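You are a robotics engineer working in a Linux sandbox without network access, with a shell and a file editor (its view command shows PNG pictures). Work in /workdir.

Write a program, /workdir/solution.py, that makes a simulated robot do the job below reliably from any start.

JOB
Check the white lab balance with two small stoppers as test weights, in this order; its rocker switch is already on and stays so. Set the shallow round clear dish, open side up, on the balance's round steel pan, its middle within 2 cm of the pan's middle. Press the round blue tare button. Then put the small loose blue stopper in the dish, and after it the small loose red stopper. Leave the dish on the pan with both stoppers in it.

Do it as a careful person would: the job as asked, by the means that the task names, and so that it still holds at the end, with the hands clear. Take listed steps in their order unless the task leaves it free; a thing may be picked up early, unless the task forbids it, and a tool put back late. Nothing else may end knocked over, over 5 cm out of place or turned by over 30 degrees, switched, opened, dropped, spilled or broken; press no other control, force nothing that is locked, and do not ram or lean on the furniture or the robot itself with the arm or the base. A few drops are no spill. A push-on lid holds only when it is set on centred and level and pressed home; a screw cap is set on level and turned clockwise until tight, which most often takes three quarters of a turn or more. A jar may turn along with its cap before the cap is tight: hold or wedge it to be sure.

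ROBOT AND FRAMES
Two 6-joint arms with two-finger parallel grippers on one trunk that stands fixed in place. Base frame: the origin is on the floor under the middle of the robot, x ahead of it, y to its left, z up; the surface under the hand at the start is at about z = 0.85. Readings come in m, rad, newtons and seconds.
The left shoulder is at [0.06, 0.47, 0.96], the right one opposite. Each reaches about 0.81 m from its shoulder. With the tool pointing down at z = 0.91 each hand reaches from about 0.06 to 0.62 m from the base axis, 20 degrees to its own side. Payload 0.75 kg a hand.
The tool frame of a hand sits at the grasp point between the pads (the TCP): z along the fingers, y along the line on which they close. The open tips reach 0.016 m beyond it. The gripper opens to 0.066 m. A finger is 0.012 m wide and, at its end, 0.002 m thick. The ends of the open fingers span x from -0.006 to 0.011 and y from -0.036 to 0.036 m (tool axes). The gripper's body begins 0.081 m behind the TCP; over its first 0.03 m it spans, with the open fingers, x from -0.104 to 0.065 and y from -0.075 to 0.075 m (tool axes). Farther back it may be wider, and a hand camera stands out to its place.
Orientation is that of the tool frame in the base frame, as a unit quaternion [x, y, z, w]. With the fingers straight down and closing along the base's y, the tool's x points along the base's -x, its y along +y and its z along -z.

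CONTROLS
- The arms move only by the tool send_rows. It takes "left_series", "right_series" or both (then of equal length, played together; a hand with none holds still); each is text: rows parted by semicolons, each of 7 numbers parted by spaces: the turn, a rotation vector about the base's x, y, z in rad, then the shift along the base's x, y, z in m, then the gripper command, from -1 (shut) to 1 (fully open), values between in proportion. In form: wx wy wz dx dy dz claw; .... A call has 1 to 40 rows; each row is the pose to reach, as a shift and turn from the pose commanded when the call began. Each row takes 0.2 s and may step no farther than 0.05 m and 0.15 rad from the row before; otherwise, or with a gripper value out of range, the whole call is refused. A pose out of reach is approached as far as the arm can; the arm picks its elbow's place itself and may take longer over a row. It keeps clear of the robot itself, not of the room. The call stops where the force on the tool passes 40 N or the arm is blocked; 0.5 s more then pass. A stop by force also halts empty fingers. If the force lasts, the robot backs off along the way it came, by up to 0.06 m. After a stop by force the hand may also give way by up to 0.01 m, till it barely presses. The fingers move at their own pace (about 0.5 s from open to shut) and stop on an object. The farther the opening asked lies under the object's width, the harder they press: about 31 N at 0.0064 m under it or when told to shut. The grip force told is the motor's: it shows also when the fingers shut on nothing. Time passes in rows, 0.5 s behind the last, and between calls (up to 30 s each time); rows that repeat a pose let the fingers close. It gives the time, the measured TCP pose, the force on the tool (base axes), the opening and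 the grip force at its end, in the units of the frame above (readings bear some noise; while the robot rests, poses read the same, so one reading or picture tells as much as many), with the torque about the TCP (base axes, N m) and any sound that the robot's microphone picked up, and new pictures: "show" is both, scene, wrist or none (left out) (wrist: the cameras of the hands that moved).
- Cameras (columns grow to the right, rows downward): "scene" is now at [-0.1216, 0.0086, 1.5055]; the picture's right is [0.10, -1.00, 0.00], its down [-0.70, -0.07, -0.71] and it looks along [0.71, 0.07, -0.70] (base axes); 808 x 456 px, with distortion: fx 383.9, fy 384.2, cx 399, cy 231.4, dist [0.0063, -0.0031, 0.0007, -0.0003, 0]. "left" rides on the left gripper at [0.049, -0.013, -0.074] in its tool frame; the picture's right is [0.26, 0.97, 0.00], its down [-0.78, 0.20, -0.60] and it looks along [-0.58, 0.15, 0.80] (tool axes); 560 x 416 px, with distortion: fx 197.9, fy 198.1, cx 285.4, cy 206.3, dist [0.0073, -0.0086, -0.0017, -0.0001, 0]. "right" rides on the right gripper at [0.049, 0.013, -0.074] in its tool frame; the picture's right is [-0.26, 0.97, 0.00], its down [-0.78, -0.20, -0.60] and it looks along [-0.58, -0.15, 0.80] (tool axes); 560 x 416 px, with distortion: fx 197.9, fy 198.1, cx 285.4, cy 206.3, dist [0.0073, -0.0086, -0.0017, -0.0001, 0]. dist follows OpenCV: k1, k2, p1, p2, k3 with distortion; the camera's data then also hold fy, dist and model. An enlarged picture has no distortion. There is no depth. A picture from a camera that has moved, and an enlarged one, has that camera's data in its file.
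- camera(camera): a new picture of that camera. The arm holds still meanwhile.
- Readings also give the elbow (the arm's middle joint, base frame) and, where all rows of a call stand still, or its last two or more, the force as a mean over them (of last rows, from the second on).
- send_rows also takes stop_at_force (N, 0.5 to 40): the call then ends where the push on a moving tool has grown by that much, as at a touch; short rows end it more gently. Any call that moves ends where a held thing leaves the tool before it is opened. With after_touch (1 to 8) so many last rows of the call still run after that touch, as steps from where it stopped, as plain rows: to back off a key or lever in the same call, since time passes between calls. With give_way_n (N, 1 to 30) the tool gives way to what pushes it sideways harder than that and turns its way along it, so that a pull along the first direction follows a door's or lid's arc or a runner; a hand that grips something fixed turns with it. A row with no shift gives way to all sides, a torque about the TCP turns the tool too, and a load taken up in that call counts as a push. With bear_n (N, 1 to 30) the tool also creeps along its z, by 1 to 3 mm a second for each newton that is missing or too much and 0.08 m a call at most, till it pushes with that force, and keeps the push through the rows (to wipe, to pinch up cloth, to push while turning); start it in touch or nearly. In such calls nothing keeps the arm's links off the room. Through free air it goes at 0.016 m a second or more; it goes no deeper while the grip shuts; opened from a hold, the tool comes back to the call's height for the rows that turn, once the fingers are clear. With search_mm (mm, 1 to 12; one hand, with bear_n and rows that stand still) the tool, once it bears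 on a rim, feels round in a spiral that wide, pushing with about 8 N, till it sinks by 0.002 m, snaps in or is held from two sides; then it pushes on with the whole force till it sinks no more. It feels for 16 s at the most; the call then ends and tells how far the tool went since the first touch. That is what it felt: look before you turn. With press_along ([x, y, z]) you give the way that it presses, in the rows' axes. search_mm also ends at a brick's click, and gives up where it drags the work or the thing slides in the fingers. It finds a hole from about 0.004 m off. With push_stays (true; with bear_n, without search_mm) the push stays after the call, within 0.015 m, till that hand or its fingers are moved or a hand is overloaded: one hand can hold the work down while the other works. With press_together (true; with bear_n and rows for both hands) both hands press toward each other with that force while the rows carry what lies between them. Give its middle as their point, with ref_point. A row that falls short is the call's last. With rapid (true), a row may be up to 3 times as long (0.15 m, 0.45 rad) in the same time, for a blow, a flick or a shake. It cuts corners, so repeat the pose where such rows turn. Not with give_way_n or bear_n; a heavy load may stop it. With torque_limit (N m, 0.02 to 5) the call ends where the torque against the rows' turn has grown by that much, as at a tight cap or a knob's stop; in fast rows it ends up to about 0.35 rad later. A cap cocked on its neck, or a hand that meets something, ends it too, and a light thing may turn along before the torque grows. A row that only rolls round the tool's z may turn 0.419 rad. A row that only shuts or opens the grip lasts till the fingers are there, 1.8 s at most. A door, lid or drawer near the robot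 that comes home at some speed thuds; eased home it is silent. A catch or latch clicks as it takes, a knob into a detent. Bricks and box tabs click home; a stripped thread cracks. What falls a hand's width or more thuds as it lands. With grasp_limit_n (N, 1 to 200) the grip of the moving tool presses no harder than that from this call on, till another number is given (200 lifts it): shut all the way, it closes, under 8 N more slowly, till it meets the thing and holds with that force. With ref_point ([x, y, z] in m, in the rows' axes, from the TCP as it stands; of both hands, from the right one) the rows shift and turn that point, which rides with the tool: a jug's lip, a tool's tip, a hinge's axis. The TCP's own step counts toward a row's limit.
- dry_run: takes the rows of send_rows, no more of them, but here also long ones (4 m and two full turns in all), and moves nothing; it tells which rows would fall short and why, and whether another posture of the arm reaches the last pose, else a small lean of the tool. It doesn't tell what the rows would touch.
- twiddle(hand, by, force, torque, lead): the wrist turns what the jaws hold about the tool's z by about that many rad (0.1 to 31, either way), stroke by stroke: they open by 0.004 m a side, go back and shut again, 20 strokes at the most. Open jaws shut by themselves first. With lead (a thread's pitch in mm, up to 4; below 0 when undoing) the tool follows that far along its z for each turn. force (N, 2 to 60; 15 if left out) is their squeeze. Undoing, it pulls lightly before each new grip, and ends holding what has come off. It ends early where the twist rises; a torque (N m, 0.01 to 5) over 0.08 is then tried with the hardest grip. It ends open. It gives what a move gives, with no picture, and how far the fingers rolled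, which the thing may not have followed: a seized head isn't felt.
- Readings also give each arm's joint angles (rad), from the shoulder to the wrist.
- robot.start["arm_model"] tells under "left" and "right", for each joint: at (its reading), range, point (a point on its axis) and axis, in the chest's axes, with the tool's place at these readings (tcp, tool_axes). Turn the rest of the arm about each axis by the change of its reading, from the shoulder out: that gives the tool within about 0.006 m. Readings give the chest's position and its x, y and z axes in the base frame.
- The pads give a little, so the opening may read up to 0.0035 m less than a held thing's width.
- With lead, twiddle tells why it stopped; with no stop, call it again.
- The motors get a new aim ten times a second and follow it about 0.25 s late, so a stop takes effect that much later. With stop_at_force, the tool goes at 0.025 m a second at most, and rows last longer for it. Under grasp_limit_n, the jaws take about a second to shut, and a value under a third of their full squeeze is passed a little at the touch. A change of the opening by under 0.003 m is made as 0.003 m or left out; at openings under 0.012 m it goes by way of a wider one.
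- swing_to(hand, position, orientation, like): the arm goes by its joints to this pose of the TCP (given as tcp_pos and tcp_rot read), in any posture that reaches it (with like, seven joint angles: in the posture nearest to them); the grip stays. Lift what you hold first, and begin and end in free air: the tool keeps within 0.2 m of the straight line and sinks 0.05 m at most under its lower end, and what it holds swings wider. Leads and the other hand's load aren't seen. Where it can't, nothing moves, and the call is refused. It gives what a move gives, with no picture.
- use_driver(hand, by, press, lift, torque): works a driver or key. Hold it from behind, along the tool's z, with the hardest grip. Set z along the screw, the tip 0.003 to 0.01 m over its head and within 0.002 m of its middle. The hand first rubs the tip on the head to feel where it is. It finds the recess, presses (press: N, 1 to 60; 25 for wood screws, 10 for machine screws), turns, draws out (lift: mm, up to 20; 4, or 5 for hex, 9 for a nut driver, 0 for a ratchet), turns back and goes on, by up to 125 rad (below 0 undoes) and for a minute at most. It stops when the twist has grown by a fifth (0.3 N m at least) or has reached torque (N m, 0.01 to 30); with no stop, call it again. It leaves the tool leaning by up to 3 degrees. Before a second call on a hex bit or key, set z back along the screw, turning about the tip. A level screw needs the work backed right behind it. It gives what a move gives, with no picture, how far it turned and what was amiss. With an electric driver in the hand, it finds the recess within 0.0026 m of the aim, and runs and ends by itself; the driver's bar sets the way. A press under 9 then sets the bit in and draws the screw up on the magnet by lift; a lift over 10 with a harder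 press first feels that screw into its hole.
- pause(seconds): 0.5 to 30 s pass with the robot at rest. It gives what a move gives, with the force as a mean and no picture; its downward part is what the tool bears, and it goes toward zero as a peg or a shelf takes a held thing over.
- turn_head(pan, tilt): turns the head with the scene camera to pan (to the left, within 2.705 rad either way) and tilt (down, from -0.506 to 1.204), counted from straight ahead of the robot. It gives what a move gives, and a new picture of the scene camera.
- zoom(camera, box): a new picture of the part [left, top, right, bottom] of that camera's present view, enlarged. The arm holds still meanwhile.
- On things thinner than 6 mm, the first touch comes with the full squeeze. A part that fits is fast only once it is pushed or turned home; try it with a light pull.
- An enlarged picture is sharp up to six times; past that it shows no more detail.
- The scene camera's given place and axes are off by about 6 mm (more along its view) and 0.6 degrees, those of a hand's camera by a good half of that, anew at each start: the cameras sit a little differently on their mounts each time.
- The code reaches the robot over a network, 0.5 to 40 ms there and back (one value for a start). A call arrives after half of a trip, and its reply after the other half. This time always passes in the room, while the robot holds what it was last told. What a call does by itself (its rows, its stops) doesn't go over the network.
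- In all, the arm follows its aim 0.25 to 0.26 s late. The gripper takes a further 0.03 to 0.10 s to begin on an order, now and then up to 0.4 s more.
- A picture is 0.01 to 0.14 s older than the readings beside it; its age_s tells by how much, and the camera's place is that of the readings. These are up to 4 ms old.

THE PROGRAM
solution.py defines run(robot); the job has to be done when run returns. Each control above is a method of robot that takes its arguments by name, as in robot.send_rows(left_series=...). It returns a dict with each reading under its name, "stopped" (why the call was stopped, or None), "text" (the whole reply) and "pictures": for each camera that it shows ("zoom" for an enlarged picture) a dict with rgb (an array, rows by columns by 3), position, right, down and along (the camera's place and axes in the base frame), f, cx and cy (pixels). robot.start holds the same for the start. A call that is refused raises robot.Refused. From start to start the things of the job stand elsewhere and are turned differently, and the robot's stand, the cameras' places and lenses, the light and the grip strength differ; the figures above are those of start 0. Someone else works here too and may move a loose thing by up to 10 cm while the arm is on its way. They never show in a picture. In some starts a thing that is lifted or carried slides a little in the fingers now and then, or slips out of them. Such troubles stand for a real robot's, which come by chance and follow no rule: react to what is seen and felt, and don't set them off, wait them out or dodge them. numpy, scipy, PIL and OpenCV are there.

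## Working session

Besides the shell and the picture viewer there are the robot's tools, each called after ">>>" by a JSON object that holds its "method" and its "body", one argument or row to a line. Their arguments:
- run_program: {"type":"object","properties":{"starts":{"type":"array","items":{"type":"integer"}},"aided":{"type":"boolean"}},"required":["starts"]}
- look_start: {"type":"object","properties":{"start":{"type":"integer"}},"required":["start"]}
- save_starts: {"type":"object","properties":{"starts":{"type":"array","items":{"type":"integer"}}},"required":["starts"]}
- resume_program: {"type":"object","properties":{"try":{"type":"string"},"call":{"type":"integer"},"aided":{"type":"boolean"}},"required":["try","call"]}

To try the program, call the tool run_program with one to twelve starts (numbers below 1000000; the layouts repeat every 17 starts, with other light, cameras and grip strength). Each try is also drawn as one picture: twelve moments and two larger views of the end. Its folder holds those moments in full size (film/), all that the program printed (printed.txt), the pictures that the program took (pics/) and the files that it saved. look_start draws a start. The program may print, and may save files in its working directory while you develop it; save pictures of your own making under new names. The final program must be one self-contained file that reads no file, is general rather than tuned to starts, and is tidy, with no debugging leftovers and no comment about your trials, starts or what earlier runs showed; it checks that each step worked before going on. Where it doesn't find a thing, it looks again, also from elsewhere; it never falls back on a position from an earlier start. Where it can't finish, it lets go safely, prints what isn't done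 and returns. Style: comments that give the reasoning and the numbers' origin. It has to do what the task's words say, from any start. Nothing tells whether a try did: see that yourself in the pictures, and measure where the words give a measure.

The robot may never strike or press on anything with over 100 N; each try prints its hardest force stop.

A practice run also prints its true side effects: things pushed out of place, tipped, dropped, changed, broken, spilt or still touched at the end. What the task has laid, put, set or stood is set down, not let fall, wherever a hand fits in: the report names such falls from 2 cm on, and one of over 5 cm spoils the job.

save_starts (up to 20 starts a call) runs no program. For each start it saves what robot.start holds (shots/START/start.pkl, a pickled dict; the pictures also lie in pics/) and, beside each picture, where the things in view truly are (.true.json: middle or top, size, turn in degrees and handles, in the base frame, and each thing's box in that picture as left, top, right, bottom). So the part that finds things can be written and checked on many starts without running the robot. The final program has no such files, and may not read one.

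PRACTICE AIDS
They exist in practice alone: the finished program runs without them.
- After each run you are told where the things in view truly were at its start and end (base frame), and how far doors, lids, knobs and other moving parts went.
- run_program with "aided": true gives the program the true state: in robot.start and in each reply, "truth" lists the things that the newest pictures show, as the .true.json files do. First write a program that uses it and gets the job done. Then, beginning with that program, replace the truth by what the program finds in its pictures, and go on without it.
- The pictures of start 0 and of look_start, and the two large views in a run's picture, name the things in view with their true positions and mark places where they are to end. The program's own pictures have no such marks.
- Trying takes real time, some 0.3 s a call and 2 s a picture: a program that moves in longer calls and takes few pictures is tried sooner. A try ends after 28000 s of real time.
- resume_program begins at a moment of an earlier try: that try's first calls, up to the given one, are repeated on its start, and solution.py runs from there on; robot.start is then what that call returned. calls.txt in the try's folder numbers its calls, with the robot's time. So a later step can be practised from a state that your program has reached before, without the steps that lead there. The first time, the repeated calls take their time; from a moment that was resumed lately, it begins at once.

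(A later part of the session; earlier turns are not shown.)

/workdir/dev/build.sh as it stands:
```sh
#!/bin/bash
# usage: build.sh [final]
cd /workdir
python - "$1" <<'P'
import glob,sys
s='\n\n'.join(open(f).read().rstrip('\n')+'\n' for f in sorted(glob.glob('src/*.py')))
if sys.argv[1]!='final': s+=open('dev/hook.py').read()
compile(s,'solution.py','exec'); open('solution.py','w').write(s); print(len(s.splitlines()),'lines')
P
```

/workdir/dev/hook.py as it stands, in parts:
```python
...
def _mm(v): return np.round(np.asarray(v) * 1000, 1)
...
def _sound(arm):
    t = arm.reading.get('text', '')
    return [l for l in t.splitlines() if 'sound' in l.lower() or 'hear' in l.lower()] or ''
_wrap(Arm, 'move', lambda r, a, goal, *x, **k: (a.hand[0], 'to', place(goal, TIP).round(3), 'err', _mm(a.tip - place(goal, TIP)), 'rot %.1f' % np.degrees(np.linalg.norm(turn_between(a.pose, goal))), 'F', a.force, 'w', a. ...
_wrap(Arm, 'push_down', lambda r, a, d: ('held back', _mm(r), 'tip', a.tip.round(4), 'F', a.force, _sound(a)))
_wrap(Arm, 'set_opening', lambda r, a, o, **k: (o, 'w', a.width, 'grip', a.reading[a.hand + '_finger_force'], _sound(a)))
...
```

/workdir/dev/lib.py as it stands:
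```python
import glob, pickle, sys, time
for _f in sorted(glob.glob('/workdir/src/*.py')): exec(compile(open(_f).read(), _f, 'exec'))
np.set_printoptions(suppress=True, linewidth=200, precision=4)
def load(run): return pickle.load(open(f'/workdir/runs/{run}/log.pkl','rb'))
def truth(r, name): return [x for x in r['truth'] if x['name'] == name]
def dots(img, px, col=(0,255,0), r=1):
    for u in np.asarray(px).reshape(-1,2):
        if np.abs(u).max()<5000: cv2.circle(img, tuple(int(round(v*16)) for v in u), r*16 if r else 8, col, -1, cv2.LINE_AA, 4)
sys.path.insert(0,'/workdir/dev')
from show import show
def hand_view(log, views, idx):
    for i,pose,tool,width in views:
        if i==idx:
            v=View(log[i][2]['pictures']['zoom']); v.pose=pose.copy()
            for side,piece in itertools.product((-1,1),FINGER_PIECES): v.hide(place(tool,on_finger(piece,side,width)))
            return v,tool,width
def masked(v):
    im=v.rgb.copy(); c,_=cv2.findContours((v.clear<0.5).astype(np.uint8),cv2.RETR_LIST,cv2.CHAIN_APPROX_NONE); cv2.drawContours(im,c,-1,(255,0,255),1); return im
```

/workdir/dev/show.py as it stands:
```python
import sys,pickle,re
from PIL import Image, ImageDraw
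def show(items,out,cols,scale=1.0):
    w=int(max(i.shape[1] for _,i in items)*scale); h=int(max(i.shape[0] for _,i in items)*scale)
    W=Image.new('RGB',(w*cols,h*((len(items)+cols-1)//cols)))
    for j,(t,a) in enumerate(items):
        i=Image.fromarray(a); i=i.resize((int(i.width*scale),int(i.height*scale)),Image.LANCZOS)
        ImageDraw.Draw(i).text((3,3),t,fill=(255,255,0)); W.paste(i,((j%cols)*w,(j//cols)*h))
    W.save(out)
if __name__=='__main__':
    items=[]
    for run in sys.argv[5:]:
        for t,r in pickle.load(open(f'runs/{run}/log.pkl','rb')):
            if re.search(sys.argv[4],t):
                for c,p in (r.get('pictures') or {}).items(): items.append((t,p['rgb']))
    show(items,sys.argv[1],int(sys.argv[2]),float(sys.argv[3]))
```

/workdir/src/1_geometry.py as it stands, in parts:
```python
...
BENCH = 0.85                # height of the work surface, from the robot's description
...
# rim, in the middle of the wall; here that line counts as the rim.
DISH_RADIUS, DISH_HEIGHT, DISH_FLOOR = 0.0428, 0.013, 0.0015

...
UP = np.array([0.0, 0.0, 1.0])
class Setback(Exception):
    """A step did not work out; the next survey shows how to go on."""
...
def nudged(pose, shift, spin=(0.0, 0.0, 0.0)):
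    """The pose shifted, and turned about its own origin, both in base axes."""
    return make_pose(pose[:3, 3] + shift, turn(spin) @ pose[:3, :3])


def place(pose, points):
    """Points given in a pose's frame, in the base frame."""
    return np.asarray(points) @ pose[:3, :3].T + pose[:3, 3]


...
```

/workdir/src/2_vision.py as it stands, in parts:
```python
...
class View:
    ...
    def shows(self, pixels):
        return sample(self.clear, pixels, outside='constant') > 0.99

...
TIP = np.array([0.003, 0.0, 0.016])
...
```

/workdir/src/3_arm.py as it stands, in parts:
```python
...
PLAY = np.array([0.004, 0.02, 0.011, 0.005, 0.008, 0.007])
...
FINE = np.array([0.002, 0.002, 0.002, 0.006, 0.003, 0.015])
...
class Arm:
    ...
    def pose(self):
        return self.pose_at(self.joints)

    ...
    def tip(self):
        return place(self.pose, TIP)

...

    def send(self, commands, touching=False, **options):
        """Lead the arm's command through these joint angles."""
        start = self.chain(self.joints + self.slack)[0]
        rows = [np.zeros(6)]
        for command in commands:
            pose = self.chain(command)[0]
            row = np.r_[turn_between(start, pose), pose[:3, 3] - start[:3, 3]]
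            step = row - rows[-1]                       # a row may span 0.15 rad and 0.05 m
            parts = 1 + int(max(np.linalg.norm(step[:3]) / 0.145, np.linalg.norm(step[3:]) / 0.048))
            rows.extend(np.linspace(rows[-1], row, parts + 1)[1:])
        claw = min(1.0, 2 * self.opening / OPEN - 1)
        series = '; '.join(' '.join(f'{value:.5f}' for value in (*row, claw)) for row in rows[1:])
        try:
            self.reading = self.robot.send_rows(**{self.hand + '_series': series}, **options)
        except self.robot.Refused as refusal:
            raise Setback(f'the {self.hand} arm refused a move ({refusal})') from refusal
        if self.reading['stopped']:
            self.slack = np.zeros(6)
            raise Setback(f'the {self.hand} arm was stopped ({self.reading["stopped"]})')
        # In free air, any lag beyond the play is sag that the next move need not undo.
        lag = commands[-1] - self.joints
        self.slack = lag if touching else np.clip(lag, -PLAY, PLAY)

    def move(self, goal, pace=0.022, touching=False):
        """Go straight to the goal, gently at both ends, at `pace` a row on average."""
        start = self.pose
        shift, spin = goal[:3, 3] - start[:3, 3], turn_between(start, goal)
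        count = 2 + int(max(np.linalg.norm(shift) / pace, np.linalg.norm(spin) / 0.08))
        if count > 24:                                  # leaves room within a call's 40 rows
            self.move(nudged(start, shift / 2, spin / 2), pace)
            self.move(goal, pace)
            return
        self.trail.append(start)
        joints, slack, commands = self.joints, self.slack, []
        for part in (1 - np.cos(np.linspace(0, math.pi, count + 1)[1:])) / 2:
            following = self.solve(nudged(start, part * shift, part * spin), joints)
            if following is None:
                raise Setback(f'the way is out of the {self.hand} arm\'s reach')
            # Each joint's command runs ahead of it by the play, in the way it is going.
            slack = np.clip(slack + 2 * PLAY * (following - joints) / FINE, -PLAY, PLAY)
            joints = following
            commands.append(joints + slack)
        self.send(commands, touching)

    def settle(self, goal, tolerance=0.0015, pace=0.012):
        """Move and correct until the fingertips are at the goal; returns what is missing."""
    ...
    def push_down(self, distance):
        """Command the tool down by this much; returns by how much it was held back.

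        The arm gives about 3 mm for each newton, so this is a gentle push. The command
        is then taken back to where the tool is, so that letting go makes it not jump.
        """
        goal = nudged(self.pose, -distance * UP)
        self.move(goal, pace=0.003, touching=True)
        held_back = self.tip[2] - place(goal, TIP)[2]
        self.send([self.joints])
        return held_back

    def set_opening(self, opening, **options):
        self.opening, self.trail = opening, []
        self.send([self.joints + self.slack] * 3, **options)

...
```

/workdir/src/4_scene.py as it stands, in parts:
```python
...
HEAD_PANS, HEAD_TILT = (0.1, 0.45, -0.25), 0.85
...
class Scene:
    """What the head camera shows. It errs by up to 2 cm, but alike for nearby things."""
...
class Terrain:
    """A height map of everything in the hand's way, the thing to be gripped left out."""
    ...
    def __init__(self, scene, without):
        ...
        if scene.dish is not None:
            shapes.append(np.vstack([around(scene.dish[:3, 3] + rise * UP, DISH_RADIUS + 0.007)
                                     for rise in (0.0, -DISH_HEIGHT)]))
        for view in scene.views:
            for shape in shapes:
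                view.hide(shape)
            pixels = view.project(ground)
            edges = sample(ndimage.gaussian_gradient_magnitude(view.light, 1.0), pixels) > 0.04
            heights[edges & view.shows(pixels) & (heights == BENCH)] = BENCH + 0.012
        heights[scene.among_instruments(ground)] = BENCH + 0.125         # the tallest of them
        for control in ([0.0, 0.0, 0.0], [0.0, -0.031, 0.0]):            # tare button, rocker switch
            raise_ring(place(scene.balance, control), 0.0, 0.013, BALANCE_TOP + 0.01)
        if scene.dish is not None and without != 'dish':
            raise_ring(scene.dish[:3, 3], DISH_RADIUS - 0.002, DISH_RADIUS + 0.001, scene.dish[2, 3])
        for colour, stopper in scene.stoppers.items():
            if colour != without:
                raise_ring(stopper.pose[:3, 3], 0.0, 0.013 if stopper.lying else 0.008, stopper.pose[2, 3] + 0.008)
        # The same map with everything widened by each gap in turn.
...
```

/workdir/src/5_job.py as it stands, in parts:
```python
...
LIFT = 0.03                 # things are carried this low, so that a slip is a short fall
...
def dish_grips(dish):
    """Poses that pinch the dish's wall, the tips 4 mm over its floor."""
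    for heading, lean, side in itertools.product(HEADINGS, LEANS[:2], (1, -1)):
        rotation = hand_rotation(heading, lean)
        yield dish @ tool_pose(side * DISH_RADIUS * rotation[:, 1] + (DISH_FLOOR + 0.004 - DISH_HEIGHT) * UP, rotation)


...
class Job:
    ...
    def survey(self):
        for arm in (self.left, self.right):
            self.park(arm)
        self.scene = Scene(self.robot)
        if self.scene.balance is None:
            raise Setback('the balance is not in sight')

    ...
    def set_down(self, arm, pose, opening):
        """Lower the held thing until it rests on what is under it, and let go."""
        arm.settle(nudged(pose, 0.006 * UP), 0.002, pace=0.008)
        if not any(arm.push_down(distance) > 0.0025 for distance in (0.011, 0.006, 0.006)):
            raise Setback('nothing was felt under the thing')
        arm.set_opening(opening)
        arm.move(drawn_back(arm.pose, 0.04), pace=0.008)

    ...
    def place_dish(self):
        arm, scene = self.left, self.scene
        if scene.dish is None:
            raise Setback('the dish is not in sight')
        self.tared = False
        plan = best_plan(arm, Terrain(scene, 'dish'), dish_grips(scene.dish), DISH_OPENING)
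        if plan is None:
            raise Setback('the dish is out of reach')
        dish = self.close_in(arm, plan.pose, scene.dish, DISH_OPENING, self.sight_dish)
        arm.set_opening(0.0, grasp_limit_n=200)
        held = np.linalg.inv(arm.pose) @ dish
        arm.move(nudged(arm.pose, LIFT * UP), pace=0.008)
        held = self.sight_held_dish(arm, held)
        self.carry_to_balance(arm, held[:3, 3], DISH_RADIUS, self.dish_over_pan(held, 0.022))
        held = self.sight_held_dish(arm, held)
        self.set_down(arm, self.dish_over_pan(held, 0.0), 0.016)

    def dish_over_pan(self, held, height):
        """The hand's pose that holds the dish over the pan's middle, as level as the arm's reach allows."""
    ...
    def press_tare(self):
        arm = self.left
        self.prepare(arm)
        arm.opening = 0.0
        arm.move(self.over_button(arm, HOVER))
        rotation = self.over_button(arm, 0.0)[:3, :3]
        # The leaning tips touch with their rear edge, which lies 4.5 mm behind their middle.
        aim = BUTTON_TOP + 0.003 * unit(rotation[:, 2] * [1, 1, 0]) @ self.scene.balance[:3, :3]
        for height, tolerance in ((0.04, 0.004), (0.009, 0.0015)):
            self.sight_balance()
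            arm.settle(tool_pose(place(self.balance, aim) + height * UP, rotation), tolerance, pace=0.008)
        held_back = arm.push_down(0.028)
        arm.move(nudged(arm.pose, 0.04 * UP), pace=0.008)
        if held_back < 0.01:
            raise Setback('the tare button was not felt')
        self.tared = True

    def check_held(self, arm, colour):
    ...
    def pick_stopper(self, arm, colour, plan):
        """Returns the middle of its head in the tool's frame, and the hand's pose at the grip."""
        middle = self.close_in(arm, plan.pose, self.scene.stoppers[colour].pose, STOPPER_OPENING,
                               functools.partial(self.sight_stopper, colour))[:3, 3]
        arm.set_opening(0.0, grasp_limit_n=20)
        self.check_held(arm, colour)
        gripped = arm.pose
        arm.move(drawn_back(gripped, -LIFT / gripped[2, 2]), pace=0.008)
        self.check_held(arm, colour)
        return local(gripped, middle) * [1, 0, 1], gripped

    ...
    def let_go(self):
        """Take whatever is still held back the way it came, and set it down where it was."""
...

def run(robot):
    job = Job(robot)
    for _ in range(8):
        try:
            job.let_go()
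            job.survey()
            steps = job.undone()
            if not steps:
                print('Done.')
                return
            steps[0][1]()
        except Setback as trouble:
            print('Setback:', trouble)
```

```bash
cd /workdir; cut -c1-190 runs/006_start5/notes.txt | sed -n '8,200p'; python - <<'E'
exec(open('dev/lib.py').read())
log,views=load('006_start5'); print([v[0] for v in views])
E
```

```text
[11 15s] move l to [0.516 0.234 0.997] err [-0.2 -0.5 -9.7] rot 0.8 F [-16.3   7.8  -3.5] w 0.066 
[12 15s] learn seen [0.5129 0.2295 0.8974] n [-0.015 -0.064  0.998] -> [0.5117 0.2175 0.902 ] belief [-10  -4  -5  53  -8  29   0   0   0]
[13 17s] move l to [0.311 0.267 1.024] err [-0.3 -0.   2.8] rot 0.4 F [11.  -7.7  4.1] w 0.026 
[14 19s] move l to [0.311 0.267 0.94 ] err [-1.7 -1.4 -1.1] rot 0.1 F [2.  0.2 7.4] w 0.026 
[15 19s] learn seen [0.3059 0.2007 0.8667] n [-0.011  0.047  0.999] -> [0.3032 0.2032 0.8626] belief [-10 -14   6  52  -6  29   0   0  -3]
[16 21s] move l to [0.323 0.243 0.883] err [-0.8 -0.5 -3.3] rot 0.3 F [-8.3  9.2  0.5] w 0.026 
[17 21s] learn seen [0.3036 0.2047 0.8626] n [-0.021  0.032  0.999] -> [0.3028 0.2035 0.8626] belief [ -6 -14   6  49  -5  36   0   0  -3]
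[18 23s] move l to [0.33  0.236 0.855] err [-1.7 -0.   0. ] rot 0.2 F [-0.5 -1.3 12. ] w 0.026 
[19 24s] move l to [0.33  0.236 0.855] err [ 0.7 -1.1  1.1] rot 0.3 F [-10.6   8.3   4.8] w 0.0262 
[20 24s] move l to [0.33  0.236 0.855] err [ 0.8 -0.1  0.2] rot 0.5 F [ 3.8 -5.   9.4] w 0.0262 
[21 26s] set_opening 0.0 w 0.002 grip 33.0 
[22 27s] move l to [0.332 0.237 0.886] err [-1.7  1.8 -1.2] rot 0.5 F [ -1.7   0.5 -11.2] w 0.0017 
[23 27s] sight_held_dish [ -0.4 -40.    8.4] was [  1.4 -44.5   9.7] n [-0.269 -0.006 -0.963] was [-0.344  0.001 -0.939]
[24 29s] move l to [0.388 0.29  0.885] err [-1.2  2.5 -4.4] rot 0.9 F [-12.5   5.7  -1.6] w 0.0017 
[25 31s] move l to [0.388 0.289 0.939] err [ 1.6 -1.4  1. ] rot 0.2 F [ -0.8   0.2 -10.1] w 0.0017 
[26 34s] move l to [0.631 0.29  0.938] err [  1.3  -0.7 -10.4] rot 0.6 F [-29.    8.6  -6.4] w 0.0017 
[27 34s] sight_held_dish [  0.6 -40.9  13. ] was [ -0.4 -40.    8.4] n [-0.263 -0.009 -0.965] was [-0.269 -0.006 -0.963]
[28 34s] move l to [0.631 0.291 0.926] err [ 2.3 -0.8 -0.4] rot 0.8 F [27.8 -9.3  8.9] w 0.0017 
[29 35s] move l to [0.631 0.291 0.926] err [0.9 0.  0.3] rot 0.2 F [-26.1   9.1  -2.1] w 0.0017 
[30 37s] move l to [0.632 0.291 0.916] err [4.2 0.3 8.8] rot 1.4 F [17.4 -3.4 20.4] w 0.0018 
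[31 38s] push_down held back 8.8 tip [0.6369 0.2912 0.9248] F [17.4 -5.1  9.7] 
[32 39s] set_opening 0.016 w 0.0158 grip 0.1 
[33 41s] move l to [0.626 0.296 0.964] err [  1.7   0.2 -11.8] rot 1.1 F [-5.1  1.  -9.6] w 0.0158 
[34 43s] move l to [0.61  0.303 1.02 ] err [3.4 1.7 6.1] rot 0.4 F [ -4.4   0.3 -10.2] w 0.0158 
[35 46s] move l to [0.297 0.47  1.134] err [-1.1  1.1 22. ] rot 1.8 F [10.5 -0.6  8.8] w 0.0158 
[39 47s] survey bal [0.5164 0.2345] dish [0.6353 0.2693 0.9255] {'blue': (array([ 0.309 , -0.0364,  0.863 ]), 0.13, False), 'red': (array([0.3292, 0.0955, 0.863 ]), 0.13, False)}
[40 51s] move l to [0.516 0.234 0.997] err [ -3.5  -0.4 -10.9] rot 1.8 F [-16.4   9.9  -5.7] w 0.0 
[41 51s] learn seen [0.5071 0.2183 0.9013] n [ 0.006 -0.004  1.   ] -> [0.5083 0.2181 0.902 ] belief [ -6 -16   6  49  -8  38   0   0  -3]
[42 53s] move l to [0.511 0.217 0.947] err [-2.5  2.5 -8.7] rot 1.0 F [ 3.9 -1.8  7.1] w 0.0 
[43 54s] move l to [0.511 0.217 0.947] err [-2.8  3.  -7. ] rot 1.2 F [-2.5  1.2 -8.8] w 0.0 
[44 55s] move l to [0.511 0.217 0.947] err [ 3.3 -3.9  3.7] rot 0.9 F [-3.9  3.2 -8.3] w 0.0 
[45 55s] learn seen [0.51   0.2192 0.9023] n [-0.005  0.003  1.   ] -> [0.5093 0.2199 0.902 ] belief [ -7 -16   7  49  -6  38   0   0  -3]
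[46 57s] move l to [0.512 0.218 0.916] err [-0.4 -1.1 -1.1] rot 0.4 F [ 2.8 -3.3  6.3] w 0.0 
[47 58s] move l to [0.512 0.218 0.916] err [ 0.3  1.2 -1.6] rot 0.3 F [-15.1   6.9  -3.6] w 0.0 
[48 59s] move l to [0.512 0.218 0.916] err [1.6 1.3 0.6] rot 0.4 F [-2.3  2.8 -9.1] w 0.0 
[49 62s] move l to [0.514 0.22  0.889] err [-0.8 -1.9 18.9] rot 2.2 F [-0.7  0.5 26.6] w 0.0 ['heard: click']
[50 62s] push_down held back 18.9 tip [0.5125 0.2175 0.9075] F [ 3.  -1.7 -1.4] 
[51 64s] move l to [0.513 0.217 0.948] err [-0.1 -1.8  4.7] rot 0.5 F [-3.4  0.3 -9. ] w 0.0 
[52 66s] move l to [0.488 0.229 1.02 ] err [ 2.8 -3.8  5.4] rot 0.7 F [-0.8  1.7 -9.3] w 0.0 
[53 69s] move l to [0.297 0.47  1.134] err [ 1.3 -0.2 18. ] rot 1.9 F [-0.5 -0.2 -9.8] w 0.0 
[57 70s] survey bal [0.5164 0.2344] dish [0.6353 0.2692 0.9255] {'blue': (array([ 0.309 , -0.0364,  0.863 ]), 0.13, False), 'red': (array([0.3292, 0.0955, 0.863 ]), 0.14, False)}
[57 70s] best_plan left gap 0.03 heading -60 lean 20 margin 0.53
[58 76s] move l to [ 0.295 -0.012  1.024] err [ 0.6 -1.7 -7.7] rot 0.7 F [-7.6 15.4 -5.4] w 0.036 
[59 77s] move l to [ 0.295 -0.012  0.94 ] err [-2.   1.2 -9.9] rot 1.2 F [ 2.4 -4.3  7. ] w 0.036 
[60 77s] fit_stopper misfit 0.08 axis [0. 0. 1.]
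[60 77s] learn seen [ 0.3022 -0.046   0.864 ] n [0. 0. 1.] -> [ 0.3023 -0.0462  0.8631] belief [ -7 -15   6  49  -6  37   0   0  -3]
[61 79s] move l to [ 0.299 -0.04   0.884] err [-1.8  0.3 -8. ] rot 0.5 F [-5.7 11.8  1.4] w 0.036 
[62 80s] move l to [ 0.299 -0.04   0.884] err [-1.1  0.6 -4. ] rot 0.8 F [-3.1  4.3 -8.8] w 0.036 
[63 81s] move l to [ 0.299 -0.04   0.884] err [ 1.  -0.3 -0.9] rot 0.3 F [  8.2 -22.1  -1.2] w 0.036 
[64 81s] fit_stopper misfit 0.07 axis [0. 0. 1.]
[64 81s] learn seen [ 0.3025 -0.0459  0.8648] n [0. 0. 1.] -> [ 0.302  -0.0463  0.8631] belief [ -6 -12   5  49  -5  39   0   0  -3]
[65 82s] move l to [ 0.303 -0.049  0.856] err [3.2 0.7 0.3] rot 0.5 F [-8.1 18.  -0.5] w 0.036 
[66 83s] move l to [ 0.303 -0.049  0.856] err [ 0.2 -0.6  0.2] rot 0.6 F [-3.4  9.6  1.1] w 0.036 
[67 85s] set_opening 0.0 w 0.013 grip 18.8 
[68 87s] move l to [ 0.296 -0.04   0.885] err [-1.5 -0.  -0.7] rot 0.6 F [  9.6 -20.7  -2.9] w 0.013 
[68 87s] best_plan left gap 0.012 heading -20 lean 20 margin 0.32
[69 91s] move l to [0.414 0.247 0.884] err [-0.8 -0.2  7.5] rot 0.5 F [ 12.8 -10.5  -1.4] w 0.013 
[70 92s] move l to [0.414 0.247 0.958] err [0.9 0.8 8.1] rot 0.9 F [-2.3  0.3 -9.5] w 0.013 
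[71 95s] move l to [0.644 0.248 0.957] err [ 1.1  1.4 -3.5] rot 0.5 F [-31.   11.7  -7. ] w 0.013 
[72 95s] learn seen [0.6227 0.251  0.9266] n [-0.002  0.011  1.   ] -> [0.6228 0.2511 0.9258] belief [ -6 -11   5  48  -5  39   0   0  -3]
[73 96s] move l to [0.639 0.245 0.925] err [ 1.5  0.1 -3.2] rot 0.2 F [ 31.6 -12.2   4. ] w 0.013 
[74 97s] move l to [0.639 0.245 0.925] err [-0.8 -0.4 -2.9] rot 0.2 F [25.3 -9.9  0.6] w 0.013 
[75 98s] move l to [0.639 0.245 0.925] err [-0.2  0.3  0.8] rot 0.2 F [10.1 -4.8 -2.8] w 0.013 
[76 100s] move l to [0.639 0.246 0.915] err [ 1.7 -1.1  6.7] rot 0.9 F [ 7.2 -4.1  5.5] w 0.013 
[77 101s] push_down held back 6.7 tip [0.6401 0.2446 0.9247] F [-2.8  1.1 -1.1] 
[78 102s] set_opening 0.026 w 0.026 grip 0.0 
[79 104s] move l to [0.627 0.249 0.963] err [-0.8  0.  -2.3] rot 0.6 F [ 25.4 -10.1   3.6] w 0.026 
[80 105s] move l to [0.607 0.257 1.02 ] err [ 4.8 -1.8  6.6] rot 0.7 F [-3.8  0.2 -9.4] w 0.026 
[81 109s] move l to [0.297 0.47  1.134] err [-4.8  2.7 19.7] rot 1.3 F [ 9.8 -0.9  6.6] w 0.026 
[85 110s] survey bal [0.5164 0.2345] dish [0.6334 0.2686 0.9255] {'blue': (array([0.6552, 0.2641, 0.926 ]), 0.11, False), 'red': (array([0.3292, 0.0956, 0.863 ]), 0.14, False)}
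[85 110s] best_plan left gap 0.016 heading 60 lean 20 margin 0.54
[86 115s] move l to [0.315 0.071 1.024] err [-3.5  1.4 -5.7] rot 1.9 F [-11.2  26.2 -10.9] w 0.036 
[87 116s] move l to [0.315 0.071 0.94 ] err [-4.1  1.8 -8.6] rot 1.6 F [-0.8 -0.2  3.9] w 0.036 
[88 116s] fit_stopper misfit 0.09 axis [0. 0. 1.]
[88 116s] learn seen [0.3229 0.0884 0.8618] n [0. 0. 1.] -> [0.3229 0.0882 0.8629] belief [ -5 -12   5  47  -4  40   0   0  -3]
[89 118s] move l to [0.319 0.082 0.884] err [-0.6  3.5 -7.7] rot 1.4 F [ 1.5 -4.2  5.9] w 0.036 
[90 119s] move l to [0.319 0.082 0.884] err [-0.5 -0.3 -4.7] rot 0.6 F [-0.2 -0.5 -7.1] w 0.036 
[91 120s] move l to [0.319 0.082 0.884] err [-0.8  1.  -0.3] rot 0.2 F [  9.6 -21.4  -1.2] w 0.036 
[92 120s] fit_stopper misfit 0.07 axis [0. 0. 1.]
[92 120s] learn seen [0.3228 0.0875 0.8634] n [0. 0. 1.] -> [0.3228 0.088  0.8629] belief [ -5 -12   6  47  -5  39   0   0  -3]
[93 122s] move l to [0.324 0.09  0.855] err [-0.9  2.5 -1.3] rot 0.2 F [ 2.  -5.5  5.7] w 0.036 
[94 123s] move l to [0.324 0.09  0.855] err [-1.8  4.4 -1.2] rot 0.9 F [-7.4 16.3  0. ] w 0.036 
[95 124s] move l to [0.324 0.09  0.855] err [ 1.6 -0.2 -1.8] rot 0.3 F [-9.3 17.1  0.3] w 0.036 
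[96 126s] set_opening 0.0 w 0.013 grip 18.1 
[97 127s] move l to [0.322 0.079 0.884] err [-1.6 -1.   0. ] rot 0.1 F [-0.5  4.3 -8.3] w 0.013 
[97 127s] best_plan left gap 0.012 heading -21 lean 20 margin 0.47
[98 131s] move l to [0.414 0.254 0.884] err [ 1.  -2.8  4.1] rot 2.3 F [ 13.  -10.2  -0.8] w 0.013 
[99 133s] move l to [0.414 0.254 0.957] err [-1.1  2.4  1.3] rot 0.6 F [ 0.2  1.6 -9.4] w 0.013 
[100 136s] move l to [0.615 0.255 0.956] err [ 0.5 -0.2 -8.3] rot 1.0 F [-25.7   9.   -6.1] w 0.013 
[101 136s] learn seen [0.6204 0.2513 0.9269] n [-0.039  0.011  0.999] -> [0.6193 0.2517 0.9253] belief [ -5 -11   9  47  -2  40   0   0  -3]
[102 137s] move l to [0.609 0.253 0.924] err [ 1.4 -0.4 -5.7] rot 0.4 F [ 25.5 -10.2   3.1] w 0.013 
[103 138s] move l to [0.609 0.253 0.924] err [-0.6 -0.7 -4.5] rot 0.4 F [25.  -9.6  1.9] w 0.013 
[104 139s] move l to [0.609 0.253 0.924] err [-0.6  1.2  0.5] rot 0.5 F [-2.8  1.3 -9.1] w 0.013 
[105 140s] move l to [0.608 0.255 0.914] err [ 0.6 -0.7  4.6] rot 1.2 F [16.8 -8.3 14.2] w 0.013 
[106 141s] push_down held back 4.6 tip [0.6093 0.2541 0.9195] F [ 5.  -2.6  0.7] 
[107 142s] set_opening 0.026 w 0.026 grip 0.1 
[108 144s] move l to [0.596 0.259 0.955] err [-3.8  1.6 -4.2] rot 1.2 F [-1.9  0.9 -9.1] w 0.026 
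[109 146s] move l to [0.57 0.27 1.02] err [ 1.3 -2.2  4. ] rot 0.1 F [-1.9  1.8 -9.5] w 0.026 
[110 149s] move l to [0.297 0.47  1.134] err [-2.7  0.8 20.1] rot 1.7 F [11.3 -1.  10.5] w 0.026 
[114 150s] survey bal [0.5164 0.2345] dish [0.6324 0.2681 0.9255] {'blue': (array([0.6542, 0.2637, 0.926 ]), 0.1, False), 'red': (array([0.6219, 0.2735, 0.926 ]), 0.1, False)}
[9, 11, 14, 16, 22, 26, 40, 44, 59, 63, 71, 87, 91, 100]
```

View /workdir/runs/006_start5/film.png

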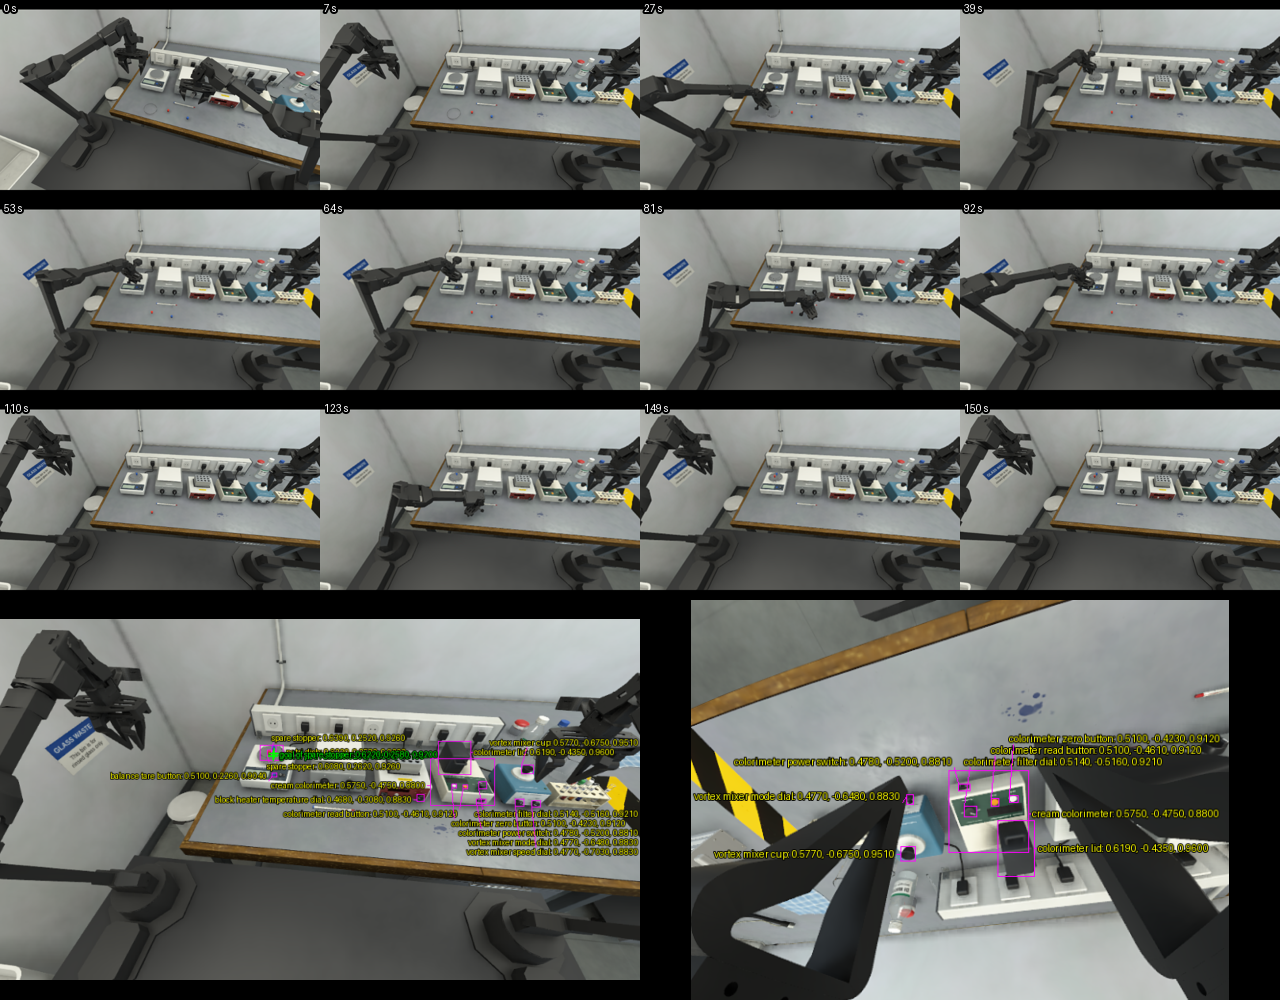

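```bash
cd /workdir; cat >> dev/lib.py <<'E'
class Replay:
    """Feeds logged survey replies to Scene."""
    def __init__(s, log, idx): s.log, s.i = log, idx
    def _next(s, **k):
        s.i += 1; return s.log[s.i - 1][2]
    turn_head = zoom = _next
def surveys(log): return [i for i,(n,k,r) in enumerate(log) if n=='turn_head' and abs(k['pan']-HEAD_PANS[0])<1e-6]
def terrain_image(t):
    h=np.clip((t.widened[0]-BENCH)*4000,0,255).astype(np.uint8)[::-1,::-1]
    return np.dstack([h]*3)
E
cat > /tmp/t2.py <<'E'
exec(open('dev/lib.py').read())
log,views=load('006_start5'); items=[]
print({k:v for k,v in log[48][2].items() if 'left' not in k and 'right' not in k and k not in('truth','text')})
i=surveys(log)[3]; sc=Scene(Replay(log,i)); t=Terrain(sc,'red'); items.append(('terrain',terrain_image(t)))
items.append(('pan',log[surveys(log)[4]+3][2]['pictures']['zoom']['rgb'][:,120:680]))
for idx in (26,44,63,71,91,100): items.append((str(idx),masked(hand_view(log,views,idx)[0])))
show(items,'/tmp/a.png',4,0.8)
E
python /tmp/t2.py
```

```text
{'stopped': None, 'time_s': 61.8, 'chest position': [-0.0008, 0.0, 0.9602], 'chest axes': [[1.0, 0.0, 0.0008], [0.0, 1.0, 0.0], [-0.0008, 0.0, 1.0]], 'head pan, tilt': [0.101, 0.85], 'heard': 'click', 'pictures': {}}
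```

View /tmp/a.png

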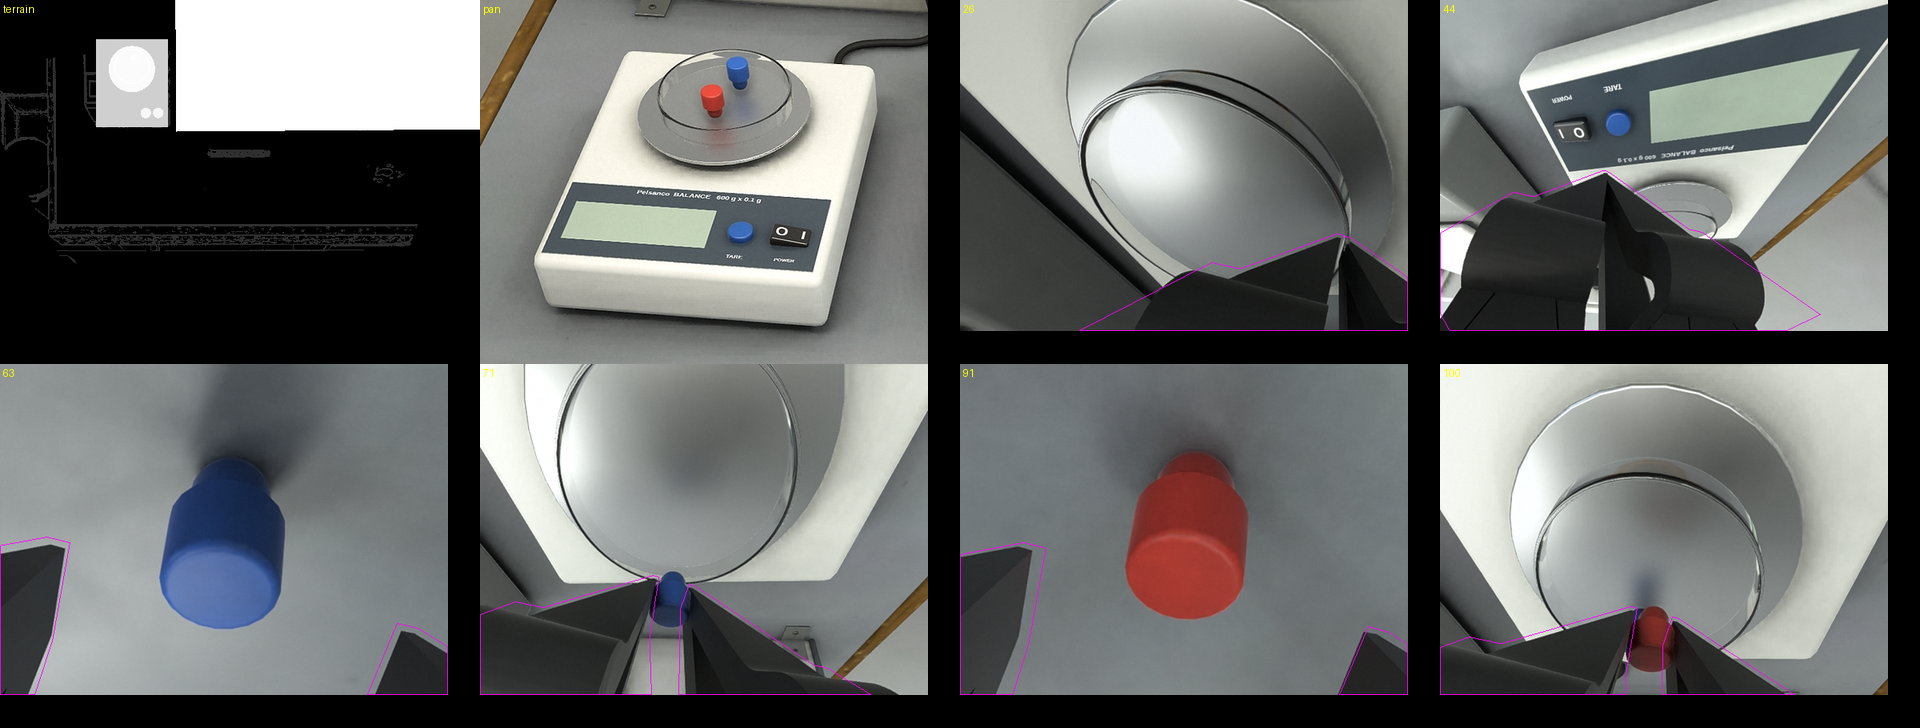

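```bash
cd /workdir; python - <<'E'
def cut(s,a,b): return s[s.index(a):s.index(b)]
s=open('src/1_geometry.py').read()
s=s.replace("0.0428, 0.013, 0.0015","0.0428, 0.013, 0.0035")
open('src/1_geometry.py','w').write(s)

s=open('src/4_scene.py').read()
s=s.replace('''            heights[edges & view.shows(pixels) & (heights == BENCH)] = BENCH + 0.012
''','''            patches = ndimage.label(edges & view.shows(pixels), np.ones((3, 3)))[0]
            large = np.bincount(patches.ravel())[patches] > 15       # smaller ones are shadows or specks
            heights[(patches > 0) & large & (heights == BENCH)] = BENCH + 0.012
''')
open('src/4_scene.py','w').write(s)

s=open('src/3_arm.py').read()
s=s.replace('''            # Each joint's command runs ahead of it by the play, in the way it is going.
            slack = np.clip(slack + 2 * PLAY * (following - joints) / FINE, -PLAY, PLAY)
''','''            slack = np.clip(slack + 2 * play * (following - joints) / FINE, -play, play)
''')
s=s.replace('''        joints, slack, commands = self.joints, self.slack, []
''','''        # Each joint's command runs ahead of it by the play, in the way it is going.
        # After a brisk move the joints coast through about a third of that.
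        play = PLAY * np.interp(np.linalg.norm(shift) / count, (0.003, 0.012), (1.0, 0.65))
        joints, slack, commands = self.joints, self.slack, []
''')
s=s.replace('''        held_back = self.tip[2] - place(goal, TIP)[2]
        self.send([self.joints])
        return held_back
''','''        held_back, heard = self.tip[2] - place(goal, TIP)[2], self.reading.get('heard') or ''
        self.send([self.joints])
        return held_back, heard
''').replace("returns by how much it was held back.","returns by how much it was held back, and any sound.")
open('src/3_arm.py','w').write(s)

s=open('src/5_job.py').read()
s=s.replace("the tips 4 mm over its floor","the tips just over its floor").replace("(DISH_FLOOR + 0.004 - DISH_HEIGHT)","(DISH_FLOOR + 0.0025 - DISH_HEIGHT)")
s=s.replace('''        arm.settle(nudged(pose, 0.006 * UP), 0.002, pace=0.008)
        if not any(arm.push_down(distance) > 0.0025 for distance in (0.011, 0.006, 0.006)):
''','''        arm.move(nudged(pose, 0.01 * UP), pace=0.005)
        to_go = arm.pose[2, 3] - pose[2, 3]
        if not any(arm.push_down(distance)[0] > 0.003 for distance in (max(to_go, 0.0) + 0.005, 0.007, 0.007)):
''')
s=s.replace('''        held_back = arm.push_down(0.028)
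        arm.move(nudged(arm.pose, 0.04 * UP), pace=0.008)
        if held_back < 0.01:
            raise Setback('the tare button was not felt')
        self.tared = True
''','''        self.tared = any('click' in arm.push_down(distance)[1] for distance in (0.028, 0.03))
        arm.move(nudged(arm.pose, 0.04 * UP), pace=0.008)
        if not self.tared:
            raise Setback('the tare button did not click')
''')
s=s.replace("arm.set_opening(0.0, grasp_limit_n=200)","arm.set_opening(0.0)").replace("arm.set_opening(0.0, grasp_limit_n=20)","arm.set_opening(0.0)")
s=s.replace("self.dish_over_pan(held, 0.022)","self.dish_over_pan(held, LIFT)")
s=s[:s.index("def run(robot)")]+'''def run(robot):
    job = Job(robot)
    undone = ['dish on the pan', 'tare', 'blue stopper in the dish', 'red stopper in the dish']
    for _ in range(20):             # five rounds do the job; the rest are for setbacks
        try:
            job.let_go()
            job.survey()
            steps = job.undone()
            undone = [name for name, _ in steps]
            if not steps:
                print('Done.')
                return
            steps[0][1]()
        except Setback as trouble:
            print('Setback:', trouble)
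    print('Not done:', ', '.join(undone))
'''
open('src/5_job.py','w').write(s)
s=open('src/3_arm.py').read().replace("def set_opening(self, opening, **options):","def set_opening(self, opening):").replace("self.send([self.joints + self.slack] * 3, **options)","self.send([self.joints + self.slack] * 3)").replace("touching=False, **options):","touching=False):").replace("series}, **options)","series})")
open('src/3_arm.py','w').write(s)
s=open('dev/hook.py').read().replace("'held back', _mm(r),","'held back', _mm(r[0]), r[1],")
s=s.replace("""    t = arm.reading.get('text', '')
    return [l for l in t.splitlines() if 'sound' in l.lower() or 'hear' in l.lower()] or ''""","""    return arm.reading.get('heard') or ''""")
open('dev/hook.py','w').write(s)
E
cat > dev/brief.sh <<'E'
#!/bin/bash
# usage: brief.sh run-prefix : key lines of each try
for d in /workdir/runs/$1*; do echo "== $(basename $d)"; grep -E 'SETBACK|best_plan|sight_held|push_down|thud|set_opening 0.0 ' $d/notes.txt | sed -E 's/ tip \[.*//; s/ +/ /g; s/grip .*//' | cut -c1-${2:-130}; done
E
chmod +x dev/brief.sh; dev/build.sh
```

```text
1280 lines
```

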